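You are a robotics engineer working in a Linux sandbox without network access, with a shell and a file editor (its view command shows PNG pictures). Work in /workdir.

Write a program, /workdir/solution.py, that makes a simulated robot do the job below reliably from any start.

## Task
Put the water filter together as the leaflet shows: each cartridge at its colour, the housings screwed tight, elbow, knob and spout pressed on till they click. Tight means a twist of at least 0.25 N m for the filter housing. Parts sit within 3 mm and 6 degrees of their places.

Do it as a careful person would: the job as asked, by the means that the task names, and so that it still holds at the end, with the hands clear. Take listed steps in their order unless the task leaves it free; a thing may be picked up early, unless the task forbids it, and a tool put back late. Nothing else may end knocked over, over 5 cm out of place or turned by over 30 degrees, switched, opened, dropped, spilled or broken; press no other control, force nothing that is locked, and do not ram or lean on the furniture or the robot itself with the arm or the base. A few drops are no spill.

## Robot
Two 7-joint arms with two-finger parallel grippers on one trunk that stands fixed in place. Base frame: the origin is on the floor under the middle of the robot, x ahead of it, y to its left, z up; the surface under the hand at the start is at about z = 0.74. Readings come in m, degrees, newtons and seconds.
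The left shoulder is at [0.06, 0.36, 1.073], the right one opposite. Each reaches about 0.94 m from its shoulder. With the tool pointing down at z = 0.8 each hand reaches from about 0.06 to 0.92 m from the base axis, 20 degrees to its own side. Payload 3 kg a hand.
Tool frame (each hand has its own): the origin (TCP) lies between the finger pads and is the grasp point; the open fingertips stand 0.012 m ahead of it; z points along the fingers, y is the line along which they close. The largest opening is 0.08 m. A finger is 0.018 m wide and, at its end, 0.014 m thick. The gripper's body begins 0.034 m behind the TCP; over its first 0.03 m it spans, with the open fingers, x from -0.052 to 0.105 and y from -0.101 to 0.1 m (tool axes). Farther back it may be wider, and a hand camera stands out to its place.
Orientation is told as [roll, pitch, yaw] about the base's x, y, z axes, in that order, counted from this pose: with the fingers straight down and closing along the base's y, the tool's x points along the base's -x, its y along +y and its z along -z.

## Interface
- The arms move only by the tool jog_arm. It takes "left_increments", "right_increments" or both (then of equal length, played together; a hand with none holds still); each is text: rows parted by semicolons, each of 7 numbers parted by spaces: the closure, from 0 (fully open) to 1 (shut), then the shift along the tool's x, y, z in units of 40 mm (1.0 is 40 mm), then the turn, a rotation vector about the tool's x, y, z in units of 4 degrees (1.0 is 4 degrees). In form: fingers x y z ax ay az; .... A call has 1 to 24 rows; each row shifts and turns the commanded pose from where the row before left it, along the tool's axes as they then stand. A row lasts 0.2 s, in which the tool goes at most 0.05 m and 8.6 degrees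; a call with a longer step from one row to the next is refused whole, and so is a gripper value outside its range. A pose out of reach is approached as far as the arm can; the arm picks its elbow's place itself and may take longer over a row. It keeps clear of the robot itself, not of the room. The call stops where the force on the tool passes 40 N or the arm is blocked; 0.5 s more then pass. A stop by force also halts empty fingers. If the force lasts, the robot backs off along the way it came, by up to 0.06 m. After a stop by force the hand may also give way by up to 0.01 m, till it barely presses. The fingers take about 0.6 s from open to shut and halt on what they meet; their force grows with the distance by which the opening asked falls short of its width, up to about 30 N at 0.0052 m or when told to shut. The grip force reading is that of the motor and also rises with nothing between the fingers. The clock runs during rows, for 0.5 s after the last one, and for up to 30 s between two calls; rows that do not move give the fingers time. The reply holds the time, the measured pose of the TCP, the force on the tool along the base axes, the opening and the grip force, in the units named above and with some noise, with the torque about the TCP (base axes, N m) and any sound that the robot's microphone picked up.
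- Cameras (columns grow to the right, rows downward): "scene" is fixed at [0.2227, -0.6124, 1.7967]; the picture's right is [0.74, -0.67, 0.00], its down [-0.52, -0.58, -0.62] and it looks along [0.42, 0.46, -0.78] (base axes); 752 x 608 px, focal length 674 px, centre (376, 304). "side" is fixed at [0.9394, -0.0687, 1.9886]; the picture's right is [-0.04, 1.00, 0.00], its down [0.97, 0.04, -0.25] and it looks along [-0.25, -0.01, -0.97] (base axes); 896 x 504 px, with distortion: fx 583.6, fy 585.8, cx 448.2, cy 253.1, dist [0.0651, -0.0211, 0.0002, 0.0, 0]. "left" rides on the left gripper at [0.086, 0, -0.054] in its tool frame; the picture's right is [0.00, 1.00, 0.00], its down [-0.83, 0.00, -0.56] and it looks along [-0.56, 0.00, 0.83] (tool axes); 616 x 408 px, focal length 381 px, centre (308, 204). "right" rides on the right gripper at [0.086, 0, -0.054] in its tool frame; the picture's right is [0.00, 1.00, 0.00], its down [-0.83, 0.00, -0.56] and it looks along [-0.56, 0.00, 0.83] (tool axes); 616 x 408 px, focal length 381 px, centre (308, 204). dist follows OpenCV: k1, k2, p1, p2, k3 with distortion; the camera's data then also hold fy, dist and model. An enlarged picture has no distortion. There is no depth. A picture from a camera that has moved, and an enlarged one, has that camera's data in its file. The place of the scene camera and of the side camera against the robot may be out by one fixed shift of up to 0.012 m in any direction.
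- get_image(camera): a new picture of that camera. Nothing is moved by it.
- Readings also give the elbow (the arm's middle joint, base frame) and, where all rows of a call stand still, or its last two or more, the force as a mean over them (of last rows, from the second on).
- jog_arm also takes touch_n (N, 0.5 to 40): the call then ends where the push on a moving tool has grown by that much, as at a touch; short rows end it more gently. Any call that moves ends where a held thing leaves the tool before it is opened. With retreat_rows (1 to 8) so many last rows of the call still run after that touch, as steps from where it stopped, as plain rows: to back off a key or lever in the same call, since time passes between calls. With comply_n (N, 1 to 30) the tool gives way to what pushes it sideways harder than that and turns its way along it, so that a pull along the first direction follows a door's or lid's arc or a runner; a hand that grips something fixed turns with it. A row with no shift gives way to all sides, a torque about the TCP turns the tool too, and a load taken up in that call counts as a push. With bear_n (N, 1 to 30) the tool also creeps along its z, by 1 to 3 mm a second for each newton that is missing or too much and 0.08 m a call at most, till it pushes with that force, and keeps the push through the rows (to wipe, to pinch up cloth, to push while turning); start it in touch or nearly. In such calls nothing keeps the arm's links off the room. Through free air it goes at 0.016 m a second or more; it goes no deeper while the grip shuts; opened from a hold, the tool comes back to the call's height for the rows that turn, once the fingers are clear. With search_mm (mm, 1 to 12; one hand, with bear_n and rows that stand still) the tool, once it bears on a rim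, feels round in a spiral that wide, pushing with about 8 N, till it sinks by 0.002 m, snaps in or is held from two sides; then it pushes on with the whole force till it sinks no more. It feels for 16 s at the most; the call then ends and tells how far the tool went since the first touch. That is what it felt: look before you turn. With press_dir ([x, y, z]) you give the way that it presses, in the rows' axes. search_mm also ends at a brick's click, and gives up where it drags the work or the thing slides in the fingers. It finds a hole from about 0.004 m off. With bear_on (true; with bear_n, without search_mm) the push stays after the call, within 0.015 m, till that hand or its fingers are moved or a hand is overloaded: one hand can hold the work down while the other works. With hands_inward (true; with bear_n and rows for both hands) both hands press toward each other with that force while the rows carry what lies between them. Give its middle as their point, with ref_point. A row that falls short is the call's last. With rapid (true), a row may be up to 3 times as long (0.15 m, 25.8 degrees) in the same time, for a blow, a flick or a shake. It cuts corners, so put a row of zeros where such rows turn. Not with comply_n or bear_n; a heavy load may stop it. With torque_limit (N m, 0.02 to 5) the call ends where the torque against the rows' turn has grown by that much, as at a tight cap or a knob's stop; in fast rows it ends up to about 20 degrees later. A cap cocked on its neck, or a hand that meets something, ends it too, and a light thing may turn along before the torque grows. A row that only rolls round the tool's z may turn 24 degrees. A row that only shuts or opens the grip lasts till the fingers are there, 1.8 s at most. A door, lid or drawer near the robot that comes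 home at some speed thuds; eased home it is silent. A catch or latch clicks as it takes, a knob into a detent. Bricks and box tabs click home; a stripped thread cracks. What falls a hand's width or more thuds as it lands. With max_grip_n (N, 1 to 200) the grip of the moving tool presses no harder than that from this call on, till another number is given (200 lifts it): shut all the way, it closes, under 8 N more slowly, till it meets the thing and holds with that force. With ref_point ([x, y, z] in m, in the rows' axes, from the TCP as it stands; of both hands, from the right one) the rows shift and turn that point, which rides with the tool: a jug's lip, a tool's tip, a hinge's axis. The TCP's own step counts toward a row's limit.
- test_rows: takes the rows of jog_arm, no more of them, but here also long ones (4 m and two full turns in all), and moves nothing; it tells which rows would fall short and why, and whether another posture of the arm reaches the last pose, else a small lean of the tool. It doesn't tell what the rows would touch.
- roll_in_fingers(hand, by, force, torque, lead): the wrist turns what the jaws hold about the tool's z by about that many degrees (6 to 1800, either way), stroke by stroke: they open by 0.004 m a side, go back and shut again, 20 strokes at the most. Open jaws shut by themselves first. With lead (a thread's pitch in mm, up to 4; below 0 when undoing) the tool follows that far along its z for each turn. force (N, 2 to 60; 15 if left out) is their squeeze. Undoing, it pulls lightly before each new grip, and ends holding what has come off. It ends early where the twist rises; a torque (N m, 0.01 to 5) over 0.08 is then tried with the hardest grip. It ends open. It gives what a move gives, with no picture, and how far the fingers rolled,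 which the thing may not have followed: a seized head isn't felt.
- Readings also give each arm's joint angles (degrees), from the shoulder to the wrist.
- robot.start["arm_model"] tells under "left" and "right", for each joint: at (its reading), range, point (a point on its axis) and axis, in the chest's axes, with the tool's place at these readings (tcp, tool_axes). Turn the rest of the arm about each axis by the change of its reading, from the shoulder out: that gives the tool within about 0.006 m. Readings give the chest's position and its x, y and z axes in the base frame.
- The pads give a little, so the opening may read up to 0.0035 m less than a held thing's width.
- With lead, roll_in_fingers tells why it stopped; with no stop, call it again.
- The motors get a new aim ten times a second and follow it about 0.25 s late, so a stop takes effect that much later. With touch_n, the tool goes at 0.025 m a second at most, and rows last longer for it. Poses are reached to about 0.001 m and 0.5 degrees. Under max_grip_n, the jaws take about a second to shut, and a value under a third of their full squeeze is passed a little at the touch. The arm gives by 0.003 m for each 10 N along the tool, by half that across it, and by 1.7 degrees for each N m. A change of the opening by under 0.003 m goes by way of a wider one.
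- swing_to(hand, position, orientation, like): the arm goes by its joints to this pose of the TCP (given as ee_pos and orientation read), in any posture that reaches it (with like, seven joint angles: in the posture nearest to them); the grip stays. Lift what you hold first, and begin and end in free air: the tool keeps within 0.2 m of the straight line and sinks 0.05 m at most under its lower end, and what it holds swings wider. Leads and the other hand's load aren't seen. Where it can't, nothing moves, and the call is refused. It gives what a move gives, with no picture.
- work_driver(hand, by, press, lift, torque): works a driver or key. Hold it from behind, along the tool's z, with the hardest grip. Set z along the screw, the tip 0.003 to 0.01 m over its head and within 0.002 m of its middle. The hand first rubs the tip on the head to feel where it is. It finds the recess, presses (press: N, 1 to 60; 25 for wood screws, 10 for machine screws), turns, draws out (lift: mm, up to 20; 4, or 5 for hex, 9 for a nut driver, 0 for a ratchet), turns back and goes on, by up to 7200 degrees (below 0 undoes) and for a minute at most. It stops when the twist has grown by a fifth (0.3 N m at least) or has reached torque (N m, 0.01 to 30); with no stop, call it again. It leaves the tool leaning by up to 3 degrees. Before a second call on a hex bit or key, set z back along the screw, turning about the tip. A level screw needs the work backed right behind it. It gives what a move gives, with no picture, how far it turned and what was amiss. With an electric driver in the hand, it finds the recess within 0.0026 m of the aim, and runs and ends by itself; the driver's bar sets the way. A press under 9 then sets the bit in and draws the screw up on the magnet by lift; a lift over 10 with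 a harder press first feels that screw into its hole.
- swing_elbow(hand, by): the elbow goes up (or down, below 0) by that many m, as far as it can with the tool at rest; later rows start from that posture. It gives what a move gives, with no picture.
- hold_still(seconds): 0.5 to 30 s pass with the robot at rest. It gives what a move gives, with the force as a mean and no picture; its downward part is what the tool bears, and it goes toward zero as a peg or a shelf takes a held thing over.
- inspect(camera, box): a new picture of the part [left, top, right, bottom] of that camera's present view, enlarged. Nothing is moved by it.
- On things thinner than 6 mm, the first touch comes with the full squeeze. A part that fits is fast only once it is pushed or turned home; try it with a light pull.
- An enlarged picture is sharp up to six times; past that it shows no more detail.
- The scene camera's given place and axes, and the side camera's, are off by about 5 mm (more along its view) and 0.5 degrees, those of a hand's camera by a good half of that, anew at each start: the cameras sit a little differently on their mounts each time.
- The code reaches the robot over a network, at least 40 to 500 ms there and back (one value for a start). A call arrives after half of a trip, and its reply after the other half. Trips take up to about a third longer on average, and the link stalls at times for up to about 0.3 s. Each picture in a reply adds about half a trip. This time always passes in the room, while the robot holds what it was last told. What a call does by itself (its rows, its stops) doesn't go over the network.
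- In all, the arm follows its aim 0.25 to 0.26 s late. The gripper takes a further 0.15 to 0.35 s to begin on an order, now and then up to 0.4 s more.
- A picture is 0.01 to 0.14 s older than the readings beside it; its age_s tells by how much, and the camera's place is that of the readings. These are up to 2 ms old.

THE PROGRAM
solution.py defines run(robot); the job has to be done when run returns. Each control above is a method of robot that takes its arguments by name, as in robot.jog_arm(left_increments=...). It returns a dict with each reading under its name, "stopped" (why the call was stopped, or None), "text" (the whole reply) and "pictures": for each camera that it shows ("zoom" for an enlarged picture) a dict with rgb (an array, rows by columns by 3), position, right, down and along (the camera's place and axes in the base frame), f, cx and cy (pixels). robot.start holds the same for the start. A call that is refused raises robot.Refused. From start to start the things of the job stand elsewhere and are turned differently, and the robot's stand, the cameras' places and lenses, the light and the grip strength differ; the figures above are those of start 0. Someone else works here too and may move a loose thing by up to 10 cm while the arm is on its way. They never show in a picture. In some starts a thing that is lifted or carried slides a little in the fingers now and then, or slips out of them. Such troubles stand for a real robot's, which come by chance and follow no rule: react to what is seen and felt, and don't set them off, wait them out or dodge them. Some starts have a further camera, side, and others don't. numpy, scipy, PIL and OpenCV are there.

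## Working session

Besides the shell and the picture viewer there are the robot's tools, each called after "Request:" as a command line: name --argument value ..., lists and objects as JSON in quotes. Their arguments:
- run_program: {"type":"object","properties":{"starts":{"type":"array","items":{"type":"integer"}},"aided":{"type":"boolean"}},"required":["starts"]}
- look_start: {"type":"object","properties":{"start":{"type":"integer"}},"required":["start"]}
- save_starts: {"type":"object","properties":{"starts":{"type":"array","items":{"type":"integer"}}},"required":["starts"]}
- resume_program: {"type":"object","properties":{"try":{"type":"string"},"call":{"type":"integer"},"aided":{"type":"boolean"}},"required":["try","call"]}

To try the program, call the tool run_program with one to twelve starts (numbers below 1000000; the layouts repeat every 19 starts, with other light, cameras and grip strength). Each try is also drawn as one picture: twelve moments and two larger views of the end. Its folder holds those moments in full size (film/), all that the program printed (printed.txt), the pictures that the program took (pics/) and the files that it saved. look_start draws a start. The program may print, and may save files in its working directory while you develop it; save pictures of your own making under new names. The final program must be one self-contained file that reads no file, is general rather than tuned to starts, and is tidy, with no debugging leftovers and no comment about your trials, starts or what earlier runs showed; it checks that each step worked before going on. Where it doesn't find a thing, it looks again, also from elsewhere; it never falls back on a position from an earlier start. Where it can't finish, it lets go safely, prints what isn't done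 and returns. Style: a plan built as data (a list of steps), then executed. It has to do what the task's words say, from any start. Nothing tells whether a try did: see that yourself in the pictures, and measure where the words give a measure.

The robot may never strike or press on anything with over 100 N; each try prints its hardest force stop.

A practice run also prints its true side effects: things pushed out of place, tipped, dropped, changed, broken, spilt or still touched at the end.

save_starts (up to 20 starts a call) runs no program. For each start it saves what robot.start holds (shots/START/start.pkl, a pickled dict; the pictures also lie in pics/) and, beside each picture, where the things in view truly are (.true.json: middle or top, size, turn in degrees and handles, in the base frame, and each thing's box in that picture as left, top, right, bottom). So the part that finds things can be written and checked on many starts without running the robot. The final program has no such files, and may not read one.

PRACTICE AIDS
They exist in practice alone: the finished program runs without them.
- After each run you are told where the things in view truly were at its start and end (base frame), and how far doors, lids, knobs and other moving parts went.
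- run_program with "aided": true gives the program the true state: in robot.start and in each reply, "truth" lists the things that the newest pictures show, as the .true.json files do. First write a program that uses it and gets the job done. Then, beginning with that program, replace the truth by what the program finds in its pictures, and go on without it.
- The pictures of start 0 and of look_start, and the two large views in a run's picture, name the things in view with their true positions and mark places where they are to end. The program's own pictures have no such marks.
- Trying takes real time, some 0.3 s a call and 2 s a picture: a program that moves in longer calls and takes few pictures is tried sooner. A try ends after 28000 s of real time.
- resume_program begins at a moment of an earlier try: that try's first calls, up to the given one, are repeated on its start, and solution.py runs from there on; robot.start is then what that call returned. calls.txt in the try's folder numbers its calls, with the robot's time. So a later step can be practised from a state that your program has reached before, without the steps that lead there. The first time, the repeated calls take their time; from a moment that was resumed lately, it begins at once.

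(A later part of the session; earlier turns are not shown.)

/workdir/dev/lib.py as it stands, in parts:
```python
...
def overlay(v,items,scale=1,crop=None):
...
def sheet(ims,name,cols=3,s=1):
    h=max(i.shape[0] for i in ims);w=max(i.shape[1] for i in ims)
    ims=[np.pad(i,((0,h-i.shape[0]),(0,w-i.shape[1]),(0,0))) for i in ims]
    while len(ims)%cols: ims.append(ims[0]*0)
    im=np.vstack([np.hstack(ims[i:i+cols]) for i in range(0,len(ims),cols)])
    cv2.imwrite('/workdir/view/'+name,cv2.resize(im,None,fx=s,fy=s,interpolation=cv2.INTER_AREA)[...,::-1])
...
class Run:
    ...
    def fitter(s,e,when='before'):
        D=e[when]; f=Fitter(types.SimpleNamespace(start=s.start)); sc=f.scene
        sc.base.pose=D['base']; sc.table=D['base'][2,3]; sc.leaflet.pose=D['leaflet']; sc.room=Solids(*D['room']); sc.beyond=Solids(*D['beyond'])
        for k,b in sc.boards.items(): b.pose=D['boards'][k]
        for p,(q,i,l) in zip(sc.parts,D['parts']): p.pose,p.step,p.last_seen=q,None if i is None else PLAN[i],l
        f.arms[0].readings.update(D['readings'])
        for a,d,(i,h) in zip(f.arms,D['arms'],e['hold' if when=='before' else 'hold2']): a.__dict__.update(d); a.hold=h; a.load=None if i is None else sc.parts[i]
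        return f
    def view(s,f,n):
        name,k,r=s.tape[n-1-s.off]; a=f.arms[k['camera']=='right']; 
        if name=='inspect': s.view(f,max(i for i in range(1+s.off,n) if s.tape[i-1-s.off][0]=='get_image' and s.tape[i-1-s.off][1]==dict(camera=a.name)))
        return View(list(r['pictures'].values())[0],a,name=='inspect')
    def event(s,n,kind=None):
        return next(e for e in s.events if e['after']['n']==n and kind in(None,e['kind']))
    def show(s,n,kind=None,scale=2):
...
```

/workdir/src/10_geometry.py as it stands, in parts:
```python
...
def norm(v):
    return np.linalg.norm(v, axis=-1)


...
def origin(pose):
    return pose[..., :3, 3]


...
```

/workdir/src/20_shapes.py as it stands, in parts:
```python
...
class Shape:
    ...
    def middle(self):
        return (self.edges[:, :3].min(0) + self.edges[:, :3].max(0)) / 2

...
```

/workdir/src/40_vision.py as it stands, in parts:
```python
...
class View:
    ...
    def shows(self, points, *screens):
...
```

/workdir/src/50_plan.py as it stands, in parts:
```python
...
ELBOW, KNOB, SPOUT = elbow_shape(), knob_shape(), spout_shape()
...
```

Request:
run_program --starts '[21,23,25,29,30,31]' --aided true

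```text
start 21: the program ran to its end; ended at 1350 s after 711 calls; force stops 0; side effects: none; picture: runs/024_start21/film.png
truly, at the start (base frame, m): sealing ring middle [0.574, 0.375, 0.76], turned 91.0 degrees; sediment cartridge middle [0.688, 0.541, 0.795], turned 106.0 degrees; sealing ring middle [0.669, 0.376, 0.76], turned 91.0 degrees; carbon cartridge middle [0.468, 0.393, 0.787], turned -70.0 degrees; sealing ring middle [0.764, 0.377, 0.76], turned 91.0 degrees; mineral cartridge middle [0.637, 0.436, 0.795], turned -173.0 degrees; thimble strainer middle [0.784, -0.161, 0.762], turned 140.0 degrees; filter housing middle [0.529, -0.238, 0.802], turned 10.0 degrees; filter housing middle [0.63, -0.368, 0.794], turned -82.0 degrees; filter housing middle [0.788, -0.269, 0.802], turned 33.0 degrees; inlet elbow middle [0.634, -0.104, 0.77], turned -91.0 degrees; tap knob middle [0.671, -0.184, 0.76], turned 39.0 degrees; swivel spout middle [0.824, -0.125, 0.753], turned -123.0 degrees; housing board middle [0.673, -0.167, 0.754], turned -91.0 degrees; water filter base middle [0.667, 0.128, 0.768], turned -90.0 degrees; cartridge board middle [0.669, 0.431, 0.75], turned -89.0 degrees
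truly, at the end (base frame, m): sealing ring middle [0.694, 0.042, 0.776], turned -51.0 degrees; sediment cartridge middle [0.695, 0.213, 0.821], turned 75.0 degrees; sealing ring middle [0.695, 0.212, 0.776], turned 99.0 degrees; carbon cartridge middle [0.694, 0.127, 0.821], turned -92.0 degrees; sealing ring middle [0.694, 0.128, 0.776], turned 160.0 degrees; mineral cartridge middle [0.694, 0.043, 0.821], turned 57.0 degrees; thimble strainer middle [0.627, 0.227, 0.788], turned 30.0 degrees; filter housing middle [0.695, 0.213, 0.833], turned -152.0 degrees; filter housing middle [0.695, 0.043, 0.833], turned -52.0 degrees; filter housing middle [0.695, 0.128, 0.833], turned 54.0 degrees; inlet elbow middle [0.627, 0.236, 0.796], turned -91.0 degrees; tap knob middle [0.627, 0.128, 0.79], turned -132.0 degrees; swivel spout middle [0.627, 0.004, 0.847], turned -90.0 degrees; lemon curd jar middle [0.442, -0.622, 0.775], turned -90.0 degrees
spout clicke..nto its post: the spout slipped out
spout clicke..nto its post: reaching: stopped in row 1 (right hand): TOUCH
The water filter is put together.

start 23: the program ran to its end; ended at 1181 s after 698 calls; force stops 0; side effects: none; picture: runs/024_start23/film.png
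truly, at the start (base frame, m): sealing ring middle [0.559, 0.188, 0.76], turned 84.0 degrees; sediment cartridge middle [0.796, 0.279, 0.795], turned 20.0 degrees; sealing ring middle [0.653, 0.178, 0.76], turned 84.0 degrees; carbon cartridge middle [0.618, 0.269, 0.795], turned 6.0 degrees; sealing ring middle [0.747, 0.167, 0.76], turned 84.0 degrees; mineral cartridge middle [0.725, 0.338, 0.795], turned -161.0 degrees; thimble strainer middle [0.553, -0.403, 0.762], turned -33.0 degrees; filter housing middle [0.481, -0.554, 0.794], turned -1.0 degrees; filter housing middle [0.67, -0.581, 0.767], turned 174.0 degrees; filter housing middle [0.862, -0.539, 0.767], turned -143.0 degrees; inlet elbow middle [0.627, -0.415, 0.77], turned 123.0 degrees; tap knob middle [0.687, -0.39, 0.76], turned 8.0 degrees; swivel spout middle [0.844, -0.426, 0.756], turned -167.0 degrees; housing board middle [0.667, -0.377, 0.754], turned -90.0 degrees; water filter base middle [0.667, -0.072, 0.768], turned -90.0 degrees
truly, at the end (base frame, m): sealing ring middle [0.696, -0.157, 0.776], turned -156.0 degrees; sediment cartridge middle [0.697, 0.013, 0.821], turned 1.0 degrees; sealing ring middle [0.696, -0.072, 0.776], turned 64.0 degrees; carbon cartridge middle [0.695, -0.072, 0.821], turned -24.0 degrees; sealing ring middle [0.696, 0.014, 0.776], turned 43.0 degrees; mineral cartridge middle [0.696, -0.157, 0.821], turned -21.0 degrees; thimble strainer middle [0.629, 0.028, 0.788], turned 166.0 degrees; filter housing middle [0.696, 0.013, 0.833], turned 41.0 degrees; filter housing middle [0.696, -0.072, 0.833], turned 118.0 degrees; filter housing middle [0.696, -0.157, 0.833], turned 97.0 degrees; inlet elbow middle [0.628, 0.036, 0.796], turned -90.0 degrees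; tap knob middle [0.628, -0.072, 0.79], turned -137.0 degrees; swivel spout middle [0.628, -0.196, 0.847], turned -90.0 degrees
spout clicke..nto its post: the spout lies otherwise than planned
spout clicke..nto its post: the spout lies otherwise than planned
The water filter is put together.

start 25: the program ran to its end; ended at 1310 s after 786 calls; force stops 0; side effects: none; picture: runs/024_start25/film.png
truly, at the start (base frame, m): sealing ring middle [0.616, 0.221, 0.76], turned 92.0 degrees; sediment cartridge middle [0.807, 0.386, 0.795], turned 85.0 degrees; sealing ring middle [0.711, 0.223, 0.76], turned 92.0 degrees; carbon cartridge middle [0.579, 0.377, 0.795], turned -91.0 degrees; sealing ring middle [0.806, 0.226, 0.76], turned 92.0 degrees; mineral cartridge middle [0.68, 0.367, 0.795], turned 167.0 degrees; thimble strainer middle [0.601, -0.46, 0.762], turned 24.0 degrees; filter housing middle [0.647, -0.372, 0.802], turned -99.0 degrees; filter housing middle [0.738, -0.535, 0.767], turned -168.0 degrees; filter housing middle [0.831, -0.427, 0.802], turned -166.0 degrees; inlet elbow middle [0.657, -0.255, 0.77], turned -158.0 degrees; tap knob middle [0.71, -0.236, 0.76], turned -79.0 degrees; swivel spout middle [0.855, -0.275, 0.758], turned -8.0 degrees; cartridge board middle [0.709, 0.278, 0.75], turned -88.0 degrees; housing board middle [0.712, -0.327, 0.754], turned -82.0 degrees; water filter base middle [0.717, -0.022, 0.768], turned -90.0 degrees
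truly, at the end (base frame, m): sealing ring middle [0.744, -0.107, 0.776], turned -109.0 degrees; sediment cartridge middle [0.744, 0.063, 0.821], turned 33.0 degrees; sealing ring middle [0.745, 0.063, 0.776], turned 91.0 degrees; carbon cartridge middle [0.744, -0.022, 0.821], turned -131.0 degrees; sealing ring middle [0.744, -0.022, 0.776], turned 91.0 degrees; mineral cartridge middle [0.743, -0.107, 0.821], turned -45.0 degrees; thimble strainer middle [0.677, 0.078, 0.788], turned -167.0 degrees; filter housing middle [0.745, 0.063, 0.833], turned 101.0 degrees; filter housing middle [0.744, -0.107, 0.833], turned 113.0 degrees; filter housing middle [0.745, -0.022, 0.833], turned -147.0 degrees; inlet elbow middle [0.677, 0.086, 0.796], turned -89.0 degrees; tap knob middle [0.677, -0.022, 0.79], turned -24.0 degrees; swivel spout middle [0.676, -0.146, 0.847], turned -91.0 degrees
white cartri..t its colour: the white cartridge slipped out
knob clicked..nto its stem: the knob does not go onto its seat
The water filter is put together.

start 29: the program ran to its end; ended at 1457 s after 1035 calls; force stops 0; side effects: none; picture: runs/024_start29/film.png
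truly, at the start (base frame, m): sealing ring middle [0.557, 0.309, 0.76], turned 88.0 degrees; sediment cartridge middle [0.869, 0.455, 0.758], turned -87.0 degrees; sealing ring middle [0.652, 0.306, 0.76], turned 88.0 degrees; carbon cartridge middle [0.541, 0.554, 0.757], turned -5.0 degrees; sealing ring middle [0.747, 0.303, 0.76], turned 88.0 degrees; mineral cartridge middle [0.679, 0.415, 0.795], turned 85.0 degrees; thimble strainer middle [0.476, 0.029, 0.754], turned -117.0 degrees; filter housing middle [0.571, -0.236, 0.802], turned 8.0 degrees; filter housing middle [0.591, -0.4, 0.794], turned 159.0 degrees; filter housing middle [0.841, -0.399, 0.767], turned 34.0 degrees; inlet elbow middle [0.6, -0.155, 0.77], turned 6.0 degrees; tap knob middle [0.713, -0.203, 0.76], turned -115.0 degrees; swivel spout middle [0.816, -0.209, 0.756], turned 170.0 degrees; housing board middle [0.667, -0.227, 0.754], turned -90.0 degrees; cartridge board middle [0.654, 0.361, 0.75], turned -92.0 degrees; water filter base middle [0.667, 0.078, 0.768], turned -90.0 degrees
truly, at the end (base frame, m): sealing ring middle [0.695, -0.008, 0.776], turned 69.0 degrees; sediment cartridge middle [0.696, 0.162, 0.821], turned -120.0 degrees; sealing ring middle [0.696, 0.163, 0.776], turned -101.0 degrees; carbon cartridge middle [0.694, 0.078, 0.821], turned 124.0 degrees; sealing ring middle [0.695, 0.077, 0.776], turned 49.0 degrees; mineral cartridge middle [0.696, -0.006, 0.821], turned -35.0 degrees; thimble strainer middle [0.628, 0.177, 0.788], turned 55.0 degrees; filter housing middle [0.695, 0.163, 0.833], turned -152.0 degrees; filter housing middle [0.695, 0.078, 0.833], turned 150.0 degrees; filter housing middle [0.695, -0.007, 0.833], turned 72.0 degrees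; inlet elbow middle [0.627, 0.186, 0.796], turned -90.0 degrees; tap knob middle [0.627, 0.078, 0.79], turned 86.0 degrees; swivel spout middle [0.628, -0.046, 0.847], turned -90.0 degrees
housing scre..ue cartridge: the housing slipped out
elbow clicke..to the inlet: the elbow does not go onto its seat
knob clicked..nto its stem: the knob slipped out
knob clicked..nto its stem: the knob does not go onto its seat
spout clicke..nto its post: the spout slipped out
The water filter is put together.

start 30: the program ran to its end; ended at 1009 s after 648 calls; force stops 0; side effects: none; picture: runs/024_start30/film.png
truly, at the start (base frame, m): sealing ring middle [0.625, 0.238, 0.76], turned 93.0 degrees; sediment cartridge middle [0.786, 0.386, 0.795], turned 13.0 degrees; sealing ring middle [0.72, 0.242, 0.76], turned 93.0 degrees; carbon cartridge middle [0.406, 0.194, 0.787], turned 100.0 degrees; sealing ring middle [0.815, 0.247, 0.76], turned 93.0 degrees; mineral cartridge middle [0.658, 0.327, 0.795], turned 66.0 degrees; thimble strainer middle [0.851, -0.031, 0.754], turned 94.0 degrees; filter housing middle [0.583, -0.375, 0.802], turned -145.0 degrees; filter housing middle [0.712, -0.355, 0.802], turned -96.0 degrees; filter housing middle [0.854, -0.377, 0.802], turned 145.0 degrees; inlet elbow middle [0.659, -0.227, 0.77], turned -84.0 degrees; tap knob middle [0.71, -0.207, 0.76], turned 171.0 degrees; swivel spout middle [0.84, -0.28, 0.754], turned 78.0 degrees; cartridge board middle [0.718, 0.297, 0.75], turned -87.0 degrees; housing board middle [0.717, -0.327, 0.754], turned -90.0 degrees; water filter base middle [0.717, -0.022, 0.768], turned -90.0 degrees
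truly, at the end (base frame, m): sealing ring middle [0.739, -0.108, 0.776], turned -59.0 degrees; sediment cartridge middle [0.741, 0.062, 0.821], turned -7.0 degrees; sealing ring middle [0.741, 0.062, 0.776], turned 92.0 degrees; carbon cartridge middle [0.741, -0.022, 0.821], turned -79.0 degrees; sealing ring middle [0.742, -0.023, 0.776], turned 93.0 degrees; mineral cartridge middle [0.741, -0.107, 0.821], turned -145.0 degrees; thimble strainer middle [0.872, -0.019, 0.747], turned 116.0 degrees; filter housing middle [0.74, -0.108, 0.833], turned 56.0 degrees; filter housing middle [0.742, 0.062, 0.833], turned 103.0 degrees; filter housing middle [0.741, -0.023, 0.833], turned 66.0 degrees; inlet elbow middle [0.659, -0.227, 0.77], turned -84.0 degrees; tap knob middle [0.71, -0.207, 0.76], turned 171.0 degrees; swivel spout middle [0.84, -0.28, 0.754], turned 78.0 degrees; water filter base middle [0.713, -0.023, 0.768], turned -91.0 degrees; leaflet middle [0.987, -0.022, 0.873], turned -90.0 degrees; housing board middle [0.717, -0.327, 0.754], turned -90.0 degrees
black cartri..t its colour: the strainer slipped out
strainer in ..in the inlet: no hand gets at the strainer
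strainer in ..in the inlet: no hand gets at the strainer
strainer in ..in the inlet: no hand gets at the strainer
strainer in ..in the inlet: no hand gets at the strainer
strainer in ..in the inlet: no hand gets at the strainer
strainer in ..in the inlet: no hand gets at the strainer
strainer in ..in the inlet: no hand gets at the strainer
strainer in ..in the inlet: no hand gets at the strainer
strainer in ..in the inlet: no hand gets at the strainer
CRASH RuntimeError: harness limit

start 31: the program ran to its end; ended at 952 s after 693 calls; force stops 4, the hardest at 41 N; side effects: none; picture: runs/024_start31/film.png
truly, at the start (base frame, m): sealing ring middle [0.607, 0.215, 0.76], turned 91.0 degrees; sediment cartridge middle [0.911, 0.276, 0.787], turned 79.0 degrees; sealing ring middle [0.702, 0.216, 0.76], turned 91.0 degrees; carbon cartridge middle [0.626, 0.474, 0.787], turned -148.0 degrees; sealing ring middle [0.797, 0.218, 0.76], turned 91.0 degrees; mineral cartridge middle [0.759, 0.479, 0.787], turned 171.0 degrees; thimble strainer middle [0.638, -0.44, 0.762], turned 88.0 degrees; filter housing middle [0.507, -0.367, 0.767], turned -79.0 degrees; filter housing middle [0.639, -0.373, 0.802], turned -90.0 degrees; filter housing middle [0.847, -0.374, 0.802], turned -141.0 degrees; inlet elbow middle [0.679, -0.303, 0.77], turned -145.0 degrees; tap knob middle [0.723, -0.198, 0.758], turned -35.0 degrees; swivel spout middle [0.8, -0.263, 0.758], turned -83.0 degrees; cartridge board middle [0.702, 0.271, 0.75], turned -89.0 degrees; water filter base middle [0.717, -0.022, 0.768], turned -90.0 degrees; housing board middle [0.717, -0.327, 0.754], turned -90.0 degrees
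truly, at the end (base frame, m): sealing ring middle [0.745, -0.107, 0.776], turned -109.0 degrees; sediment cartridge middle [0.746, 0.063, 0.821], turned 88.0 degrees; sealing ring middle [0.745, 0.064, 0.776], turned 90.0 degrees; carbon cartridge middle [0.745, -0.022, 0.821], turned 171.0 degrees; sealing ring middle [0.745, -0.022, 0.776], turned 91.0 degrees; mineral cartridge middle [0.745, -0.107, 0.821], turned -29.0 degrees; thimble strainer middle [0.679, 0.079, 0.788], turned -103.0 degrees; filter housing middle [0.745, -0.107, 0.833], turned -56.0 degrees; filter housing middle [0.747, 0.063, 0.833], turned 109.0 degrees; filter housing middle [0.746, -0.022, 0.833], turned -120.0 degrees; inlet elbow middle [0.679, 0.086, 0.796], turned -90.0 degrees; tap knob middle [0.678, -0.022, 0.79], turned -99.0 degrees; swivel spout middle [0.677, -0.146, 0.847], turned -91.0 degrees
blue cartrid..t its colour: crossing: stopped (left hand): the force on the tool passed its limit at 41 N (the readings are from
blue cartrid..t its colour: crossing: stopped (left hand): the force on the tool passed its limit at 40 N (the readings are from
blue cartrid..t its colour: crossing: stopped (left hand): the force on the tool passed its limit at 40 N (the readings are from
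blue cartrid..t its colour: crossing: stopped (left hand): the force on the tool passed its limit at 40 N (the readings are from
The water filter is put together.
```

```bash
cd /workdir; grep -h "# END" runs/024_*/log.txt; cat /tmp/plan.txt | grep -c FAIL; dev/sm 024_start31 5 6 | head -40; dev/sm 024_start30 4 5 | head -30;  dev/sm 024_start30 9 | head -12
```

```text
# END real 2009s cpu 208s pics 162
# END real 1886s cpu 187s pics 162
# END real 2015s cpu 174s pics 167
# END real 2379s cpu 221s pics 208
# END real 1655s cpu 173s pics 199
# END real 1573s cpu 164s pics 156
0
215 STEP 5 blue c at its colour at call 215 real 532s cpu 87s
215 LEG blue c [760.2 479.8 788.1] tilt 0 -> home left p0 a10 t10 r-170/-30 c0.1 f140 swNone
216 w 0.08 [stopped (left hand): the force on the tool passed its limit at 41 N (the readings
216 blue cartrid..t its colour: crossing: stopped (left hand): the force on the tool passed its limit at 41 N (the readings are from
216 LEG blue c [760.2 479.8 788.1] tilt 0 -> home left p0 a-10 t10 r10/150 c0.1 f140 swNone
217 w 0.08 [stopped (left hand): the force on the tool passed its limit at 40 N (the readings
217 blue cartrid..t its colour: crossing: stopped (left hand): the force on the tool passed its limit at 40 N (the readings are from
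217 LEG blue c [760.2 479.8 788.1] tilt 0 -> home left p0 a10 t10 r10/-30 c0.1 f320 swNone
218 w 0.08 [stopped (left hand): the force on the tool passed its limit at 40 N (the readings
218 blue cartrid..t its colour: crossing: stopped (left hand): the force on the tool passed its limit at 40 N (the readings are from
218 LEG blue c [760.2 479.8 788.1] tilt 0 -> home left p0 a-10 t10 r-170/150 c0.1 f320 swNone
219 w 0.08 [stopped (left hand): the force on the tool passed its limit at 40 N (the readings
219 blue cartrid..t its colour: crossing: stopped (left hand): the force on the tool passed its limit at 40 N (the readings are from
219 LEG blue c [760.2 479.8 788.1] tilt 0 -> home left p0 a-10 t10 r-10/150 c0.1 f160 swNone
225 watch blue c [760. 479.6 740.6] err [0.9 0.6 1.1] tilt 0.0/0
234 load blue c dtool [0.2 0.2 0. ] [0.2 0. 0.2] sup 0.80 err [-0.2 0.4 1.1] tilt 0.4/0
237 load blue c dtool [0.1 0. -0.1] [-0. -0.1 -0. ] sup 0.86 err [-1. 0.1 0.5] tilt 0.3/0
251 watch blue c [744.8 -106.7 774.6] err [-0.2 0.2 1.1] tilt 0.1/0
251 carried blue c (array([0.2,0.1,34. ]),True)
180 STEP 4 black c at its colour at call 180 real 514s cpu 83s
180 LEG strainer [851. -30.4 754.1] tilt 0 -> [469.4 -21.9 740.1] right p0 a-20 t20 r-140/40 c1.2 f180 swNone
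187 watch strainer [850.3 -29.5 740.1] err [-0.7 1.5 0.1] tilt 0.0/0
194 w 0.0001 [r5 the held thing left the tool
194 black cartri..t its colour: the strainer slipped out
204 LEG black c [405.6 193.8 787.6] tilt 0 -> home left p0 a-10 t10 r-30/150 c0.0 f180 swNone
211 watch black c [406. 193.9 740.1] err [-0. -0. 0.6] tilt 0.1/0
221 load black c dtool [-0.1 -0. -0.3] [0.1 -0.1 0.1] sup 0.83 err [0.4 -0.1 0.8] tilt 0.2/0
224 load black c dtool [0.3 0. -0.3] [-0. 0.2 -0. ] sup 0.87 err [0.7 -0.1 0.5] tilt 0.5/1
238 watch black c [744.8 -21. 774.1] err [-1.2 -0. 0.6] tilt 0.0/0
238 carried black c (array([0.7,0. ,34. ]),True)
510 STEP 9 strainer in the inlet at call 510 real 1399s cpu 119s
520 watch strainer [858.6 -25. 746.6] err [-0.9 0.2 -0.4] tilt 90.0/90
520 strainer in ..in the inlet: no hand gets at the strainer
536 watch strainer [858.3 -25. 746.8] err [-1.1 0.1 -0.2] tilt 90.0/90
536 strainer in ..in the inlet: no hand gets at the strainer
552 watch strainer [858.3 -25.2 746.8] err [-1.2 0.1 -0.2] tilt 90.0/90
552 strainer in ..in the inlet: no hand gets at the strainer
568 watch strainer [858.3 -25.2 746.8] err [-1.1 -0. -0.2] tilt 90.0/90
568 strainer in ..in the inlet: no hand gets at the strainer
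584 watch strainer [858.4 -24.9 746.7] err [-1.1 0.2 -0.3] tilt 90.0/90
584 strainer in ..in the inlet: no hand gets at the strainer
600 watch strainer [858.4 -25.2 746.7] err [-1.1 0.1 -0.3] tilt 90.0/90
```

View /workdir/runs/024_start30/film.png

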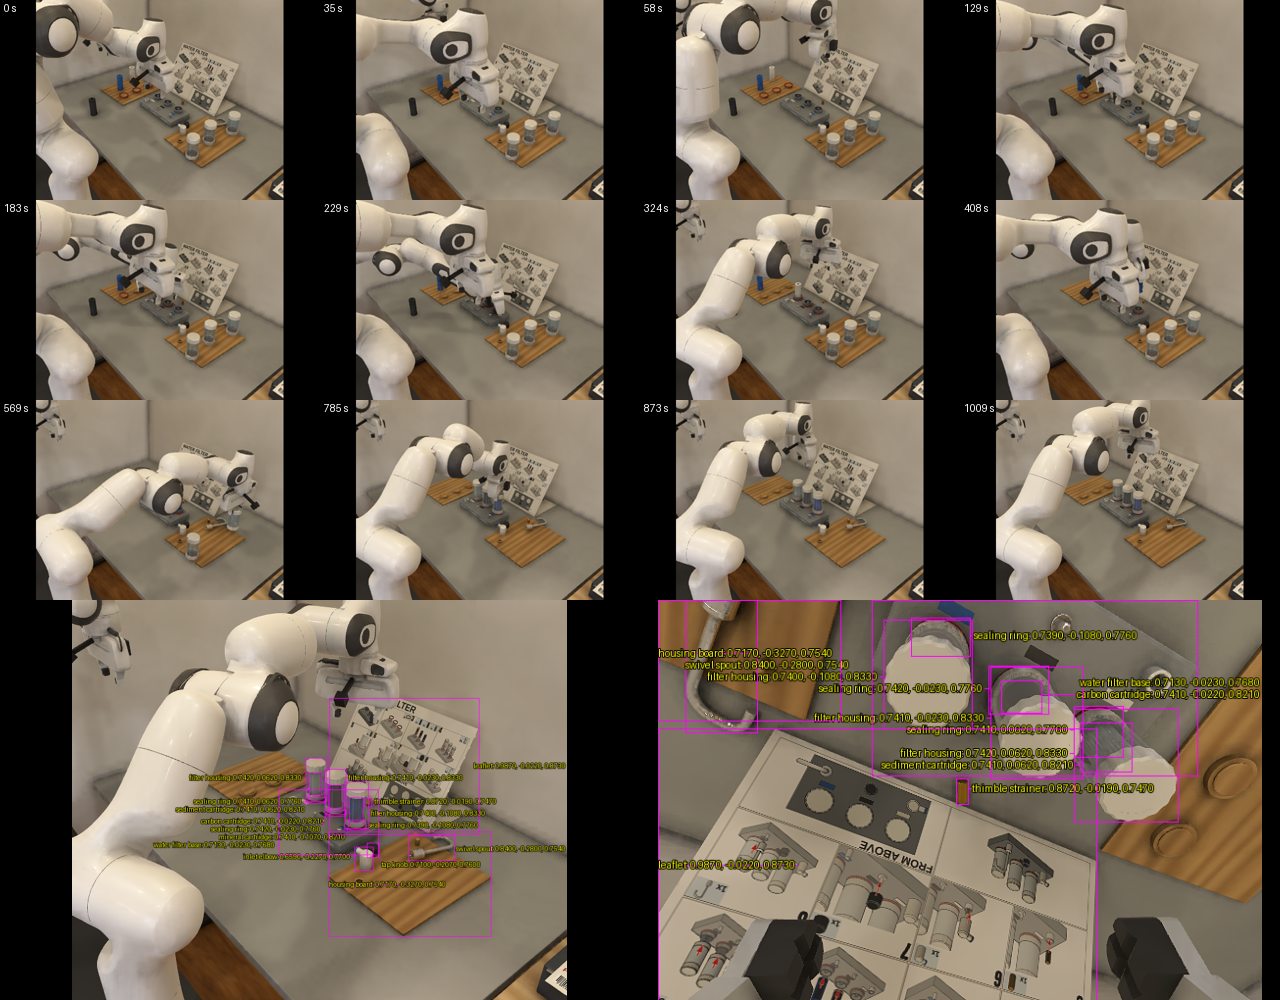

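```bash
cd /workdir; dev/ln 024_start31 211 221 230; dev/sm 024_start29 10 | cut -c1-125;  dev/sm 024_start25 11 12 | cut -c1-125
```

```text
 212 t279 l (1,0.00) [746.1 -20.3 907.1] [0.4,0.2,59.9] F [1.0,-0.4,0.1] M [-0.04,0.01,0.01] w 0.08 
 213 t281 swing l [693.9 9.9 906.9] [0.3,0.2,59.9] F [0.3,1.0,-1.0] M [0.02,0.0,0.01] w 0.08 
# base True [0.3 0.3 0. ] -0.02 sup 0.79 err [-0.1 2.4 17.4] tilt 0.0/0 hd -0/-90.0
# watch black cartridge [745.1 -21.6 774.6] err [0.1 0.4 1.1] tilt 0.0/0 hd -40/172.0
# carried black cartridge (array([0.2,0. ,34. ]),True)
# STEP 5 blue cartridge at its colour at call 215 real 532s cpu 87s
# LEG blue cartridge [760.2 479.8 788.1] tilt 0 -> home left p0 a10 t10 r-170/-30 c0.1 f140 swNone
 216 t290 swing l [759.5 520.7 905.4] [-3.2,-7.3,-166.4] F [-3.2,-6.1,4.8] M [0.78,-0.1,0.14] w 0.08 [stopped (left hand): the force on the tool passed its limit at 41 N (the readings are from after the stop); th]
blue cartrid..t its colour: crossing: stopped (left hand): the force on the tool passed its limit at 41 N (the readings are from
# LEG blue cartridge [760.2 479.8 788.1] tilt 0 -> home left p0 a-10 t10 r10/150 c0.1 f140 swNone
 217 t295 swing l [762.6 522.8 909.7] [-4.3,9.1,-26.4] F [0.5,-2.2,1.8] M [0.23,-0.06,-0.02] w 0.08 [stopped (left hand): the force on the tool passed its limit at 40 N (the readings are from after the stop); th]
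blue cartrid..t its colour: crossing: stopped (left hand): the force on the tool passed its limit at 40 N (the readings are from
# LEG blue cartridge [760.2 479.8 788.1] tilt 0 -> home left p0 a10 t10 r10/-30 c0.1 f320 swNone
 218 t298 swing l [763.5 520.2 907.9] [-0.4,4.3,-15.4] F [-0.1,-2.9,0.9] M [0.15,0.03,-0.09] w 0.08 [stopped (left hand): the force on the tool passed its limit at 40 N (the readings are from after the stop); th]
blue cartrid..t its colour: crossing: stopped (left hand): the force on the tool passed its limit at 40 N (the readings are from
# LEG blue cartridge [760.2 479.8 788.1] tilt 0 -> home left p0 a-10 t10 r-170/150 c0.1 f320 swNone
 219 t302 swing l [756.9 514.8 906.1] [3.9,3.2,-81.0] F [0.5,-1.0,-0.4] M [0.02,0.01,-0.01] w 0.08 [stopped (left hand): the force on the tool passed its limit at 40 N (the readings are from after the stop); th]
blue cartrid..t its colour: crossing: stopped (left hand): the force on the tool passed its limit at 40 N (the readings are from
# LEG blue cartridge [760.2 479.8 788.1] tilt 0 -> home left p0 a-10 t10 r-10/150 c0.1 f160 swNone
 220 t306 swing l [757.5 419.4 910.8] [0.2,9.9,-10.1] F [0.2,0.8,-0.5] M [0.02,0.01,-0.02] w 0.08 
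607 STEP 10 elbow clicked onto the inlet at call 607 real 1395s cpu 141s
607 LEG elbow [599.8 -156. 770.2] tilt 0 -> home left p0 a20 t20 r37/-60 c2.4 f90 swNone
613 watch elbow [608.3 -155.4 748.7] err [0.3 -1.3 0.2] tilt 0.0/0
622 load elbow dtool [0.3 -0.3 0.1] [0.2 0.1 0.1] sup 0.28 err [-1.6 1.8 17.5] tilt 0.3/25
625 load elbow dtool [0.2 -0.1 -0.1] [-0.1 0.4 -0.1] sup 0.29 err [-2.7 1.9 17.5] tilt 0.6/25
660 load elbow dtool [-0.1 -0.1 -0.4] [-0.2 -0.2 0.1] sup 0.35 err [-2.8 2.7 17.9] tilt 0.4/25
663 load elbow dtool [0. -0.1 -0.1] [0.1 -0.3 0.1] sup 0.33 err [-2.9 1.8 18.5] tilt 0.6/25
695 elbow clicke..to the inlet: the elbow does not go onto its seat
699 load elbow dtool [0.2 -0.1 -0.2] [0.1 0.2 -0. ] sup 0.34 err [-3. 1.3 18.7] tilt 0.1/24
713 LEG elbow [426.4 -16.9 762.2] tilt 0 -> home left p0 a20 t20 r-48/-60 c1.9 f90 swNone
720 watch elbow [427.7 -24.5 740.7] err [-1.1 -0.7 0.2] tilt 0.0/0
729 load elbow dtool [0.2 0. -0.6] [-0. 0.4 0.4] sup 0.17 err [0.4 -2.9 19.6] tilt 0.2/12
732 load elbow dtool [0. 0. 0.] [0. 0.2 -0.2] sup 0.20 err [1.2 -3.2 19.6] tilt 0.2/13
752 watch elbow [628.1 176.8 774.8] err [0.3 -1.2 -0.8] tilt 0.0/0
752 carried elbow (array([1. ,0. ,34.1]),np.True_)
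752 LEG elbow [628.3 184.8 796.2] tilt 0 -> home left p0 a30 t30 r-72/-70 c0.8 f90 sw1.6265308149196471
758 watch elbow [628.3 176.7 774.7] err [0.3 -1.3 -0.8] tilt 0.0/0
766 w 0.0296 [heard: snap,"r2 TOUCH
775 watch elbow [626.6 177.4 774.7] err [-0.5 -0.6 0.2] tilt 0.0/0
775 carried elbow (array([0.6,0. ,34. ]),np.True_)
775 STEP 11 knob clicked onto its stem at call 775 real 1741s cpu 162s
775 LEG knob [713.5 -204. 760.4] tilt 0 -> home right p0 a30 t30 r130/10 c1.6 f330 swNone
782 watch knob [713. -203.8 748.7] err [-0. -0.8 0.4] tilt 0.0/0
789 knob clicked..nto its stem: the knob slipped out
799 LEG knob [765.8 -268.2 762.5] tilt 92 -> home right p0 a-75 t17 r-49/180 c3.7 f0 swNone
805 watch knob [772.8 -277.3 763.9] err [0.1 -1.5 -0. ] tilt 94.6/90
814 load knob dtool [-0.2 -0. -0.7] [-0. 0.4 -0.3] sup 0.56 err [-4.6 -0.2 -0.7] tilt 0.6/17
817 load knob dtool [-0.1 -0. -0. ] [-0. -0.1 -0.6] sup 0.52 err [-4.8 0.1 -0.4] tilt 0.8/17
856 load knob dtool [0. 0. 0.1] [0. 0. 0.1] sup 0.57 err [-4.2 0.1 -0.4] tilt 0.3/15
859 load knob dtool [-0.1 0.1 0.2] [-0. -0.1 -0.6] sup 0.54 err [-4.4 -0. -0.3] tilt 0.8/15
895 knob clicked..nto its stem: the knob does not go onto its seat
899 load knob dtool [0.5 -0.2 1.1] [-0. -0.3 -0.3] sup 0.51 err [-0.4 0.6 3. ] tilt 90.4/77
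912 LEG knob [423.5 -199.8 755.6] tilt 88 -> home right p0 a-75 t13 r178/180 c3.6 f0 swNone
918 watch knob [411.1 -198.1 755.5] err [-1.1 -0.6 0.5] tilt 90.0/90
928 load knob dtool [-0.1 -0.2 -1.4] [-0. 0.3 -0.7] sup 0.62 err [-1.5 0.4 -0.4] tilt 0.6/0
931 load knob dtool [-0.1 -0.1 0.3] [-0. -0.4 -0.7] sup 0.68 err [-0.8 1.1 -1.3] tilt 0.8/0
940 w 0.0293 [heard: snap,"r2 TOUCH
949 watch knob [627.9 77.5 776.2] err [1. -0.6 -2. ] tilt 0.5/0
949 carried knob (array([0.5,0.5,35.5]),True)
949 STEP 12 spout clicked onto its post at call 949 real 2142s cpu 177s
949 LEG spout [814.6 -212.4 758.7] tilt 95 -> [453.4 63.9 755.9] right p19 a20 t5 r20/166 c16.6 f0 swNone
955 watch spout [826.6 -285.9 757.8] err [-0.8 -3.2 1.7] tilt 96.4/95
963 w 0.0 [heard: thud,stopped (right hand): the held thing left the tool; the commanded p
963 spout clicke..nto its post: the spout slipped out
973 LEG spout [369.9 -101.3 751.2] tilt 93 -> home left p0 a-75 t18 r5/-170 c8.8 f100 swNone
980 watch spout [437.4 -70.8 756.3] err [2.3 -1.1 1. ] tilt 94.3/94
989 load spout dtool [-0.2 -1.3 0.4] [0.1 -0.3 0.6] sup 0.79 err [-0.4 1.1 -3.1] tilt 0.8/0
992 load spout dtool [0. 0.1 0. ] [-0. 0.1 -0.1] sup 0.82 err [-1. 1.6 -3.5] tilt 0.1/0
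1010 watch spout [626.4 -23. 774.8] err [-0.2 0.3 -3.8] tilt 0.1/0
1010 carried spout (array([0.7,0.1,34.1]),np.False_)
1010 LEG spout [622.8 1.3 845.2] tilt 0 -> home right p5 a-10 t10 r-82/90 c1.2 f270 sw171.73557967522646
1016 watch spout [627.1 -23.7 774.7] err [-0.4 -0.7 -3.8] tilt 0.0/0
1025 w 0.0096 [heard: snap,"r2 TOUCH
1033 watch spout [627.5 -23.4 774.7] err [-0.3 -1.8 -1.8] tilt 0.0/0
1033 carried spout (array([1.,0.,34.]),np.True_)
1035 The water filter is put together.
1035 END real 2379s cpu 221s pics 208
574 STEP 11 knob clicked onto its stem at call 574 real 1469s cpu 138s
574 LEG knob [708.8 -235.9 760.6] tilt 0 -> home right p0 a30 t30 r140/10 c1.7 f230 swNone
581 watch knob [708.5 -236.5 748.8] err [-1.5 -0.5 0.6] tilt 0.0/0
590 load knob dtool [0. 0.1 1.6] [-0.1 -0.5 0.4] sup 0.69 err [1.9 0.4 0.5] tilt 0.6/3
593 load knob dtool [-0.1 -0. 0.4] [-0.1 0.8 0.3] sup 0.79 err [2.1 0.4 -0.6] tilt 1.0/4
632 load knob dtool [0.1 0. 0. ] [-0. 0.4 0. ] sup 0.74 err [2.6 -0.2 -0.5] tilt 0.4/3
635 load knob dtool [-0.1 -0. 0.2] [0. 0.4 -0. ] sup 0.80 err [2.8 0. -0.5] tilt 0.2/2
672 knob clicked..nto its stem: the knob does not go onto its seat
676 load knob dtool [0.1 0. 0. ] [0. 0.4 -0.1] sup 0.76 err [2.2 0.7 -0.3] tilt 0.4/2
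690 LEG knob [486.1 16.9 749.4] tilt 2 -> home left p0 a20 t22 r-171/-1 c2.1 f260 swNone
696 watch knob [486.3 16.6 740.8] err [0.3 -0.4 0.6] tilt 0.0/0
706 load knob dtool [0.6 0.2 -0.3] [-0.1 1.6 0.2] sup 0.75 err [-0.6 0.3 -0.2] tilt 1.7/0
709 load knob dtool [0.4 0. -0.1] [0. 0.9 -0.1] sup 0.73 err [0. 0.4 -0.2] tilt 1.2/1
715 w 0.0291 [heard: snap,"r2 TOUCH
724 watch knob [675.6 -21.7 777.3] err [-1.4 0.3 -0.9] tilt 0.1/0
724 carried knob (array([0.3,0.1,36.5]),True)
```

```bash
cd /workdir/dev; export OMP_NUM_THREADS=1; python - <<'EOF'
from lib import *
R=Run('024_start30'); e=R.event(520,'watch'); f=R.fitter(e,'after'); ims=[]
for n in range(511,521):
    if R.tape[n-1][0]=='inspect': ims.append(overlay(R.view(f,n),[]))
R=Run('024_start29')
for e in R.events:
    if e['kind']=='watch' and R.fitter(e).scene.parts[e['part']].shape is KNOB: ims.append(overlay(R.view(R.fitter(e,'after'),e['after']['n']),[]))
sheet(ims,'a.png',4,0.62)
EOF
```

```text
(no output)
```

View /workdir/view/a.png

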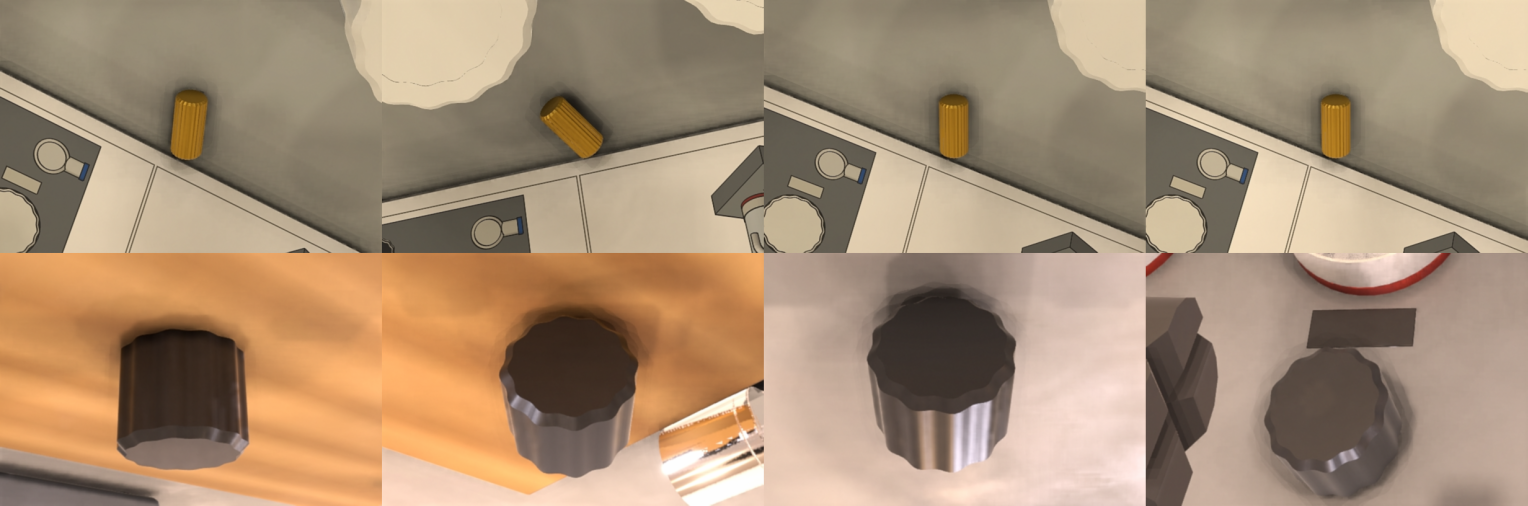

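```bash
cd /workdir/dev; export OMP_NUM_THREADS=1; python - <<'EOF'
from lib import *
R=Run('024_start29'); ims=[]
for a,b,n0 in ((790,805,805),(900,918,918)):
    e=R.event(n0,'watch'); f=R.fitter(e,'after'); k=f.scene.parts[e['part']]
    for n in range(a,b):
        if R.tape[n-1][0] in('inspect','get_image'):
            v=R.view(f,n); 
            if v.shows(k.middle[None]).all():
                s=0.08*v.focus/norm(origin(v.camera)-k.middle); im=overlay(v,[],300/s,(k.middle,300)); ims.append(np.uint8(255*(im/255)**.7))
for n in (622,625,729,732,814,817):
    ims.append(cv2.resize(R.show(n,'see_load',1)[:,104:512],(300,300)))
sheet(ims,'a.png',5,1)
EOF
ls /workdir/view | head -30
```

```text
a.png
l.png
m.png
m0.png
m1.png
m10.png
m11.png
m12.png
m13.png
m14.png
m15.png
m16.png
m17.png
m18.png
m2.png
m3.png
m4.png
m5.png
m6.png
m7.png
m8.png
m9.png
miss.png
r.png
s7.png
scenes0.png
scenes12.png
scenes18.png
scenes6.png
top.png
```

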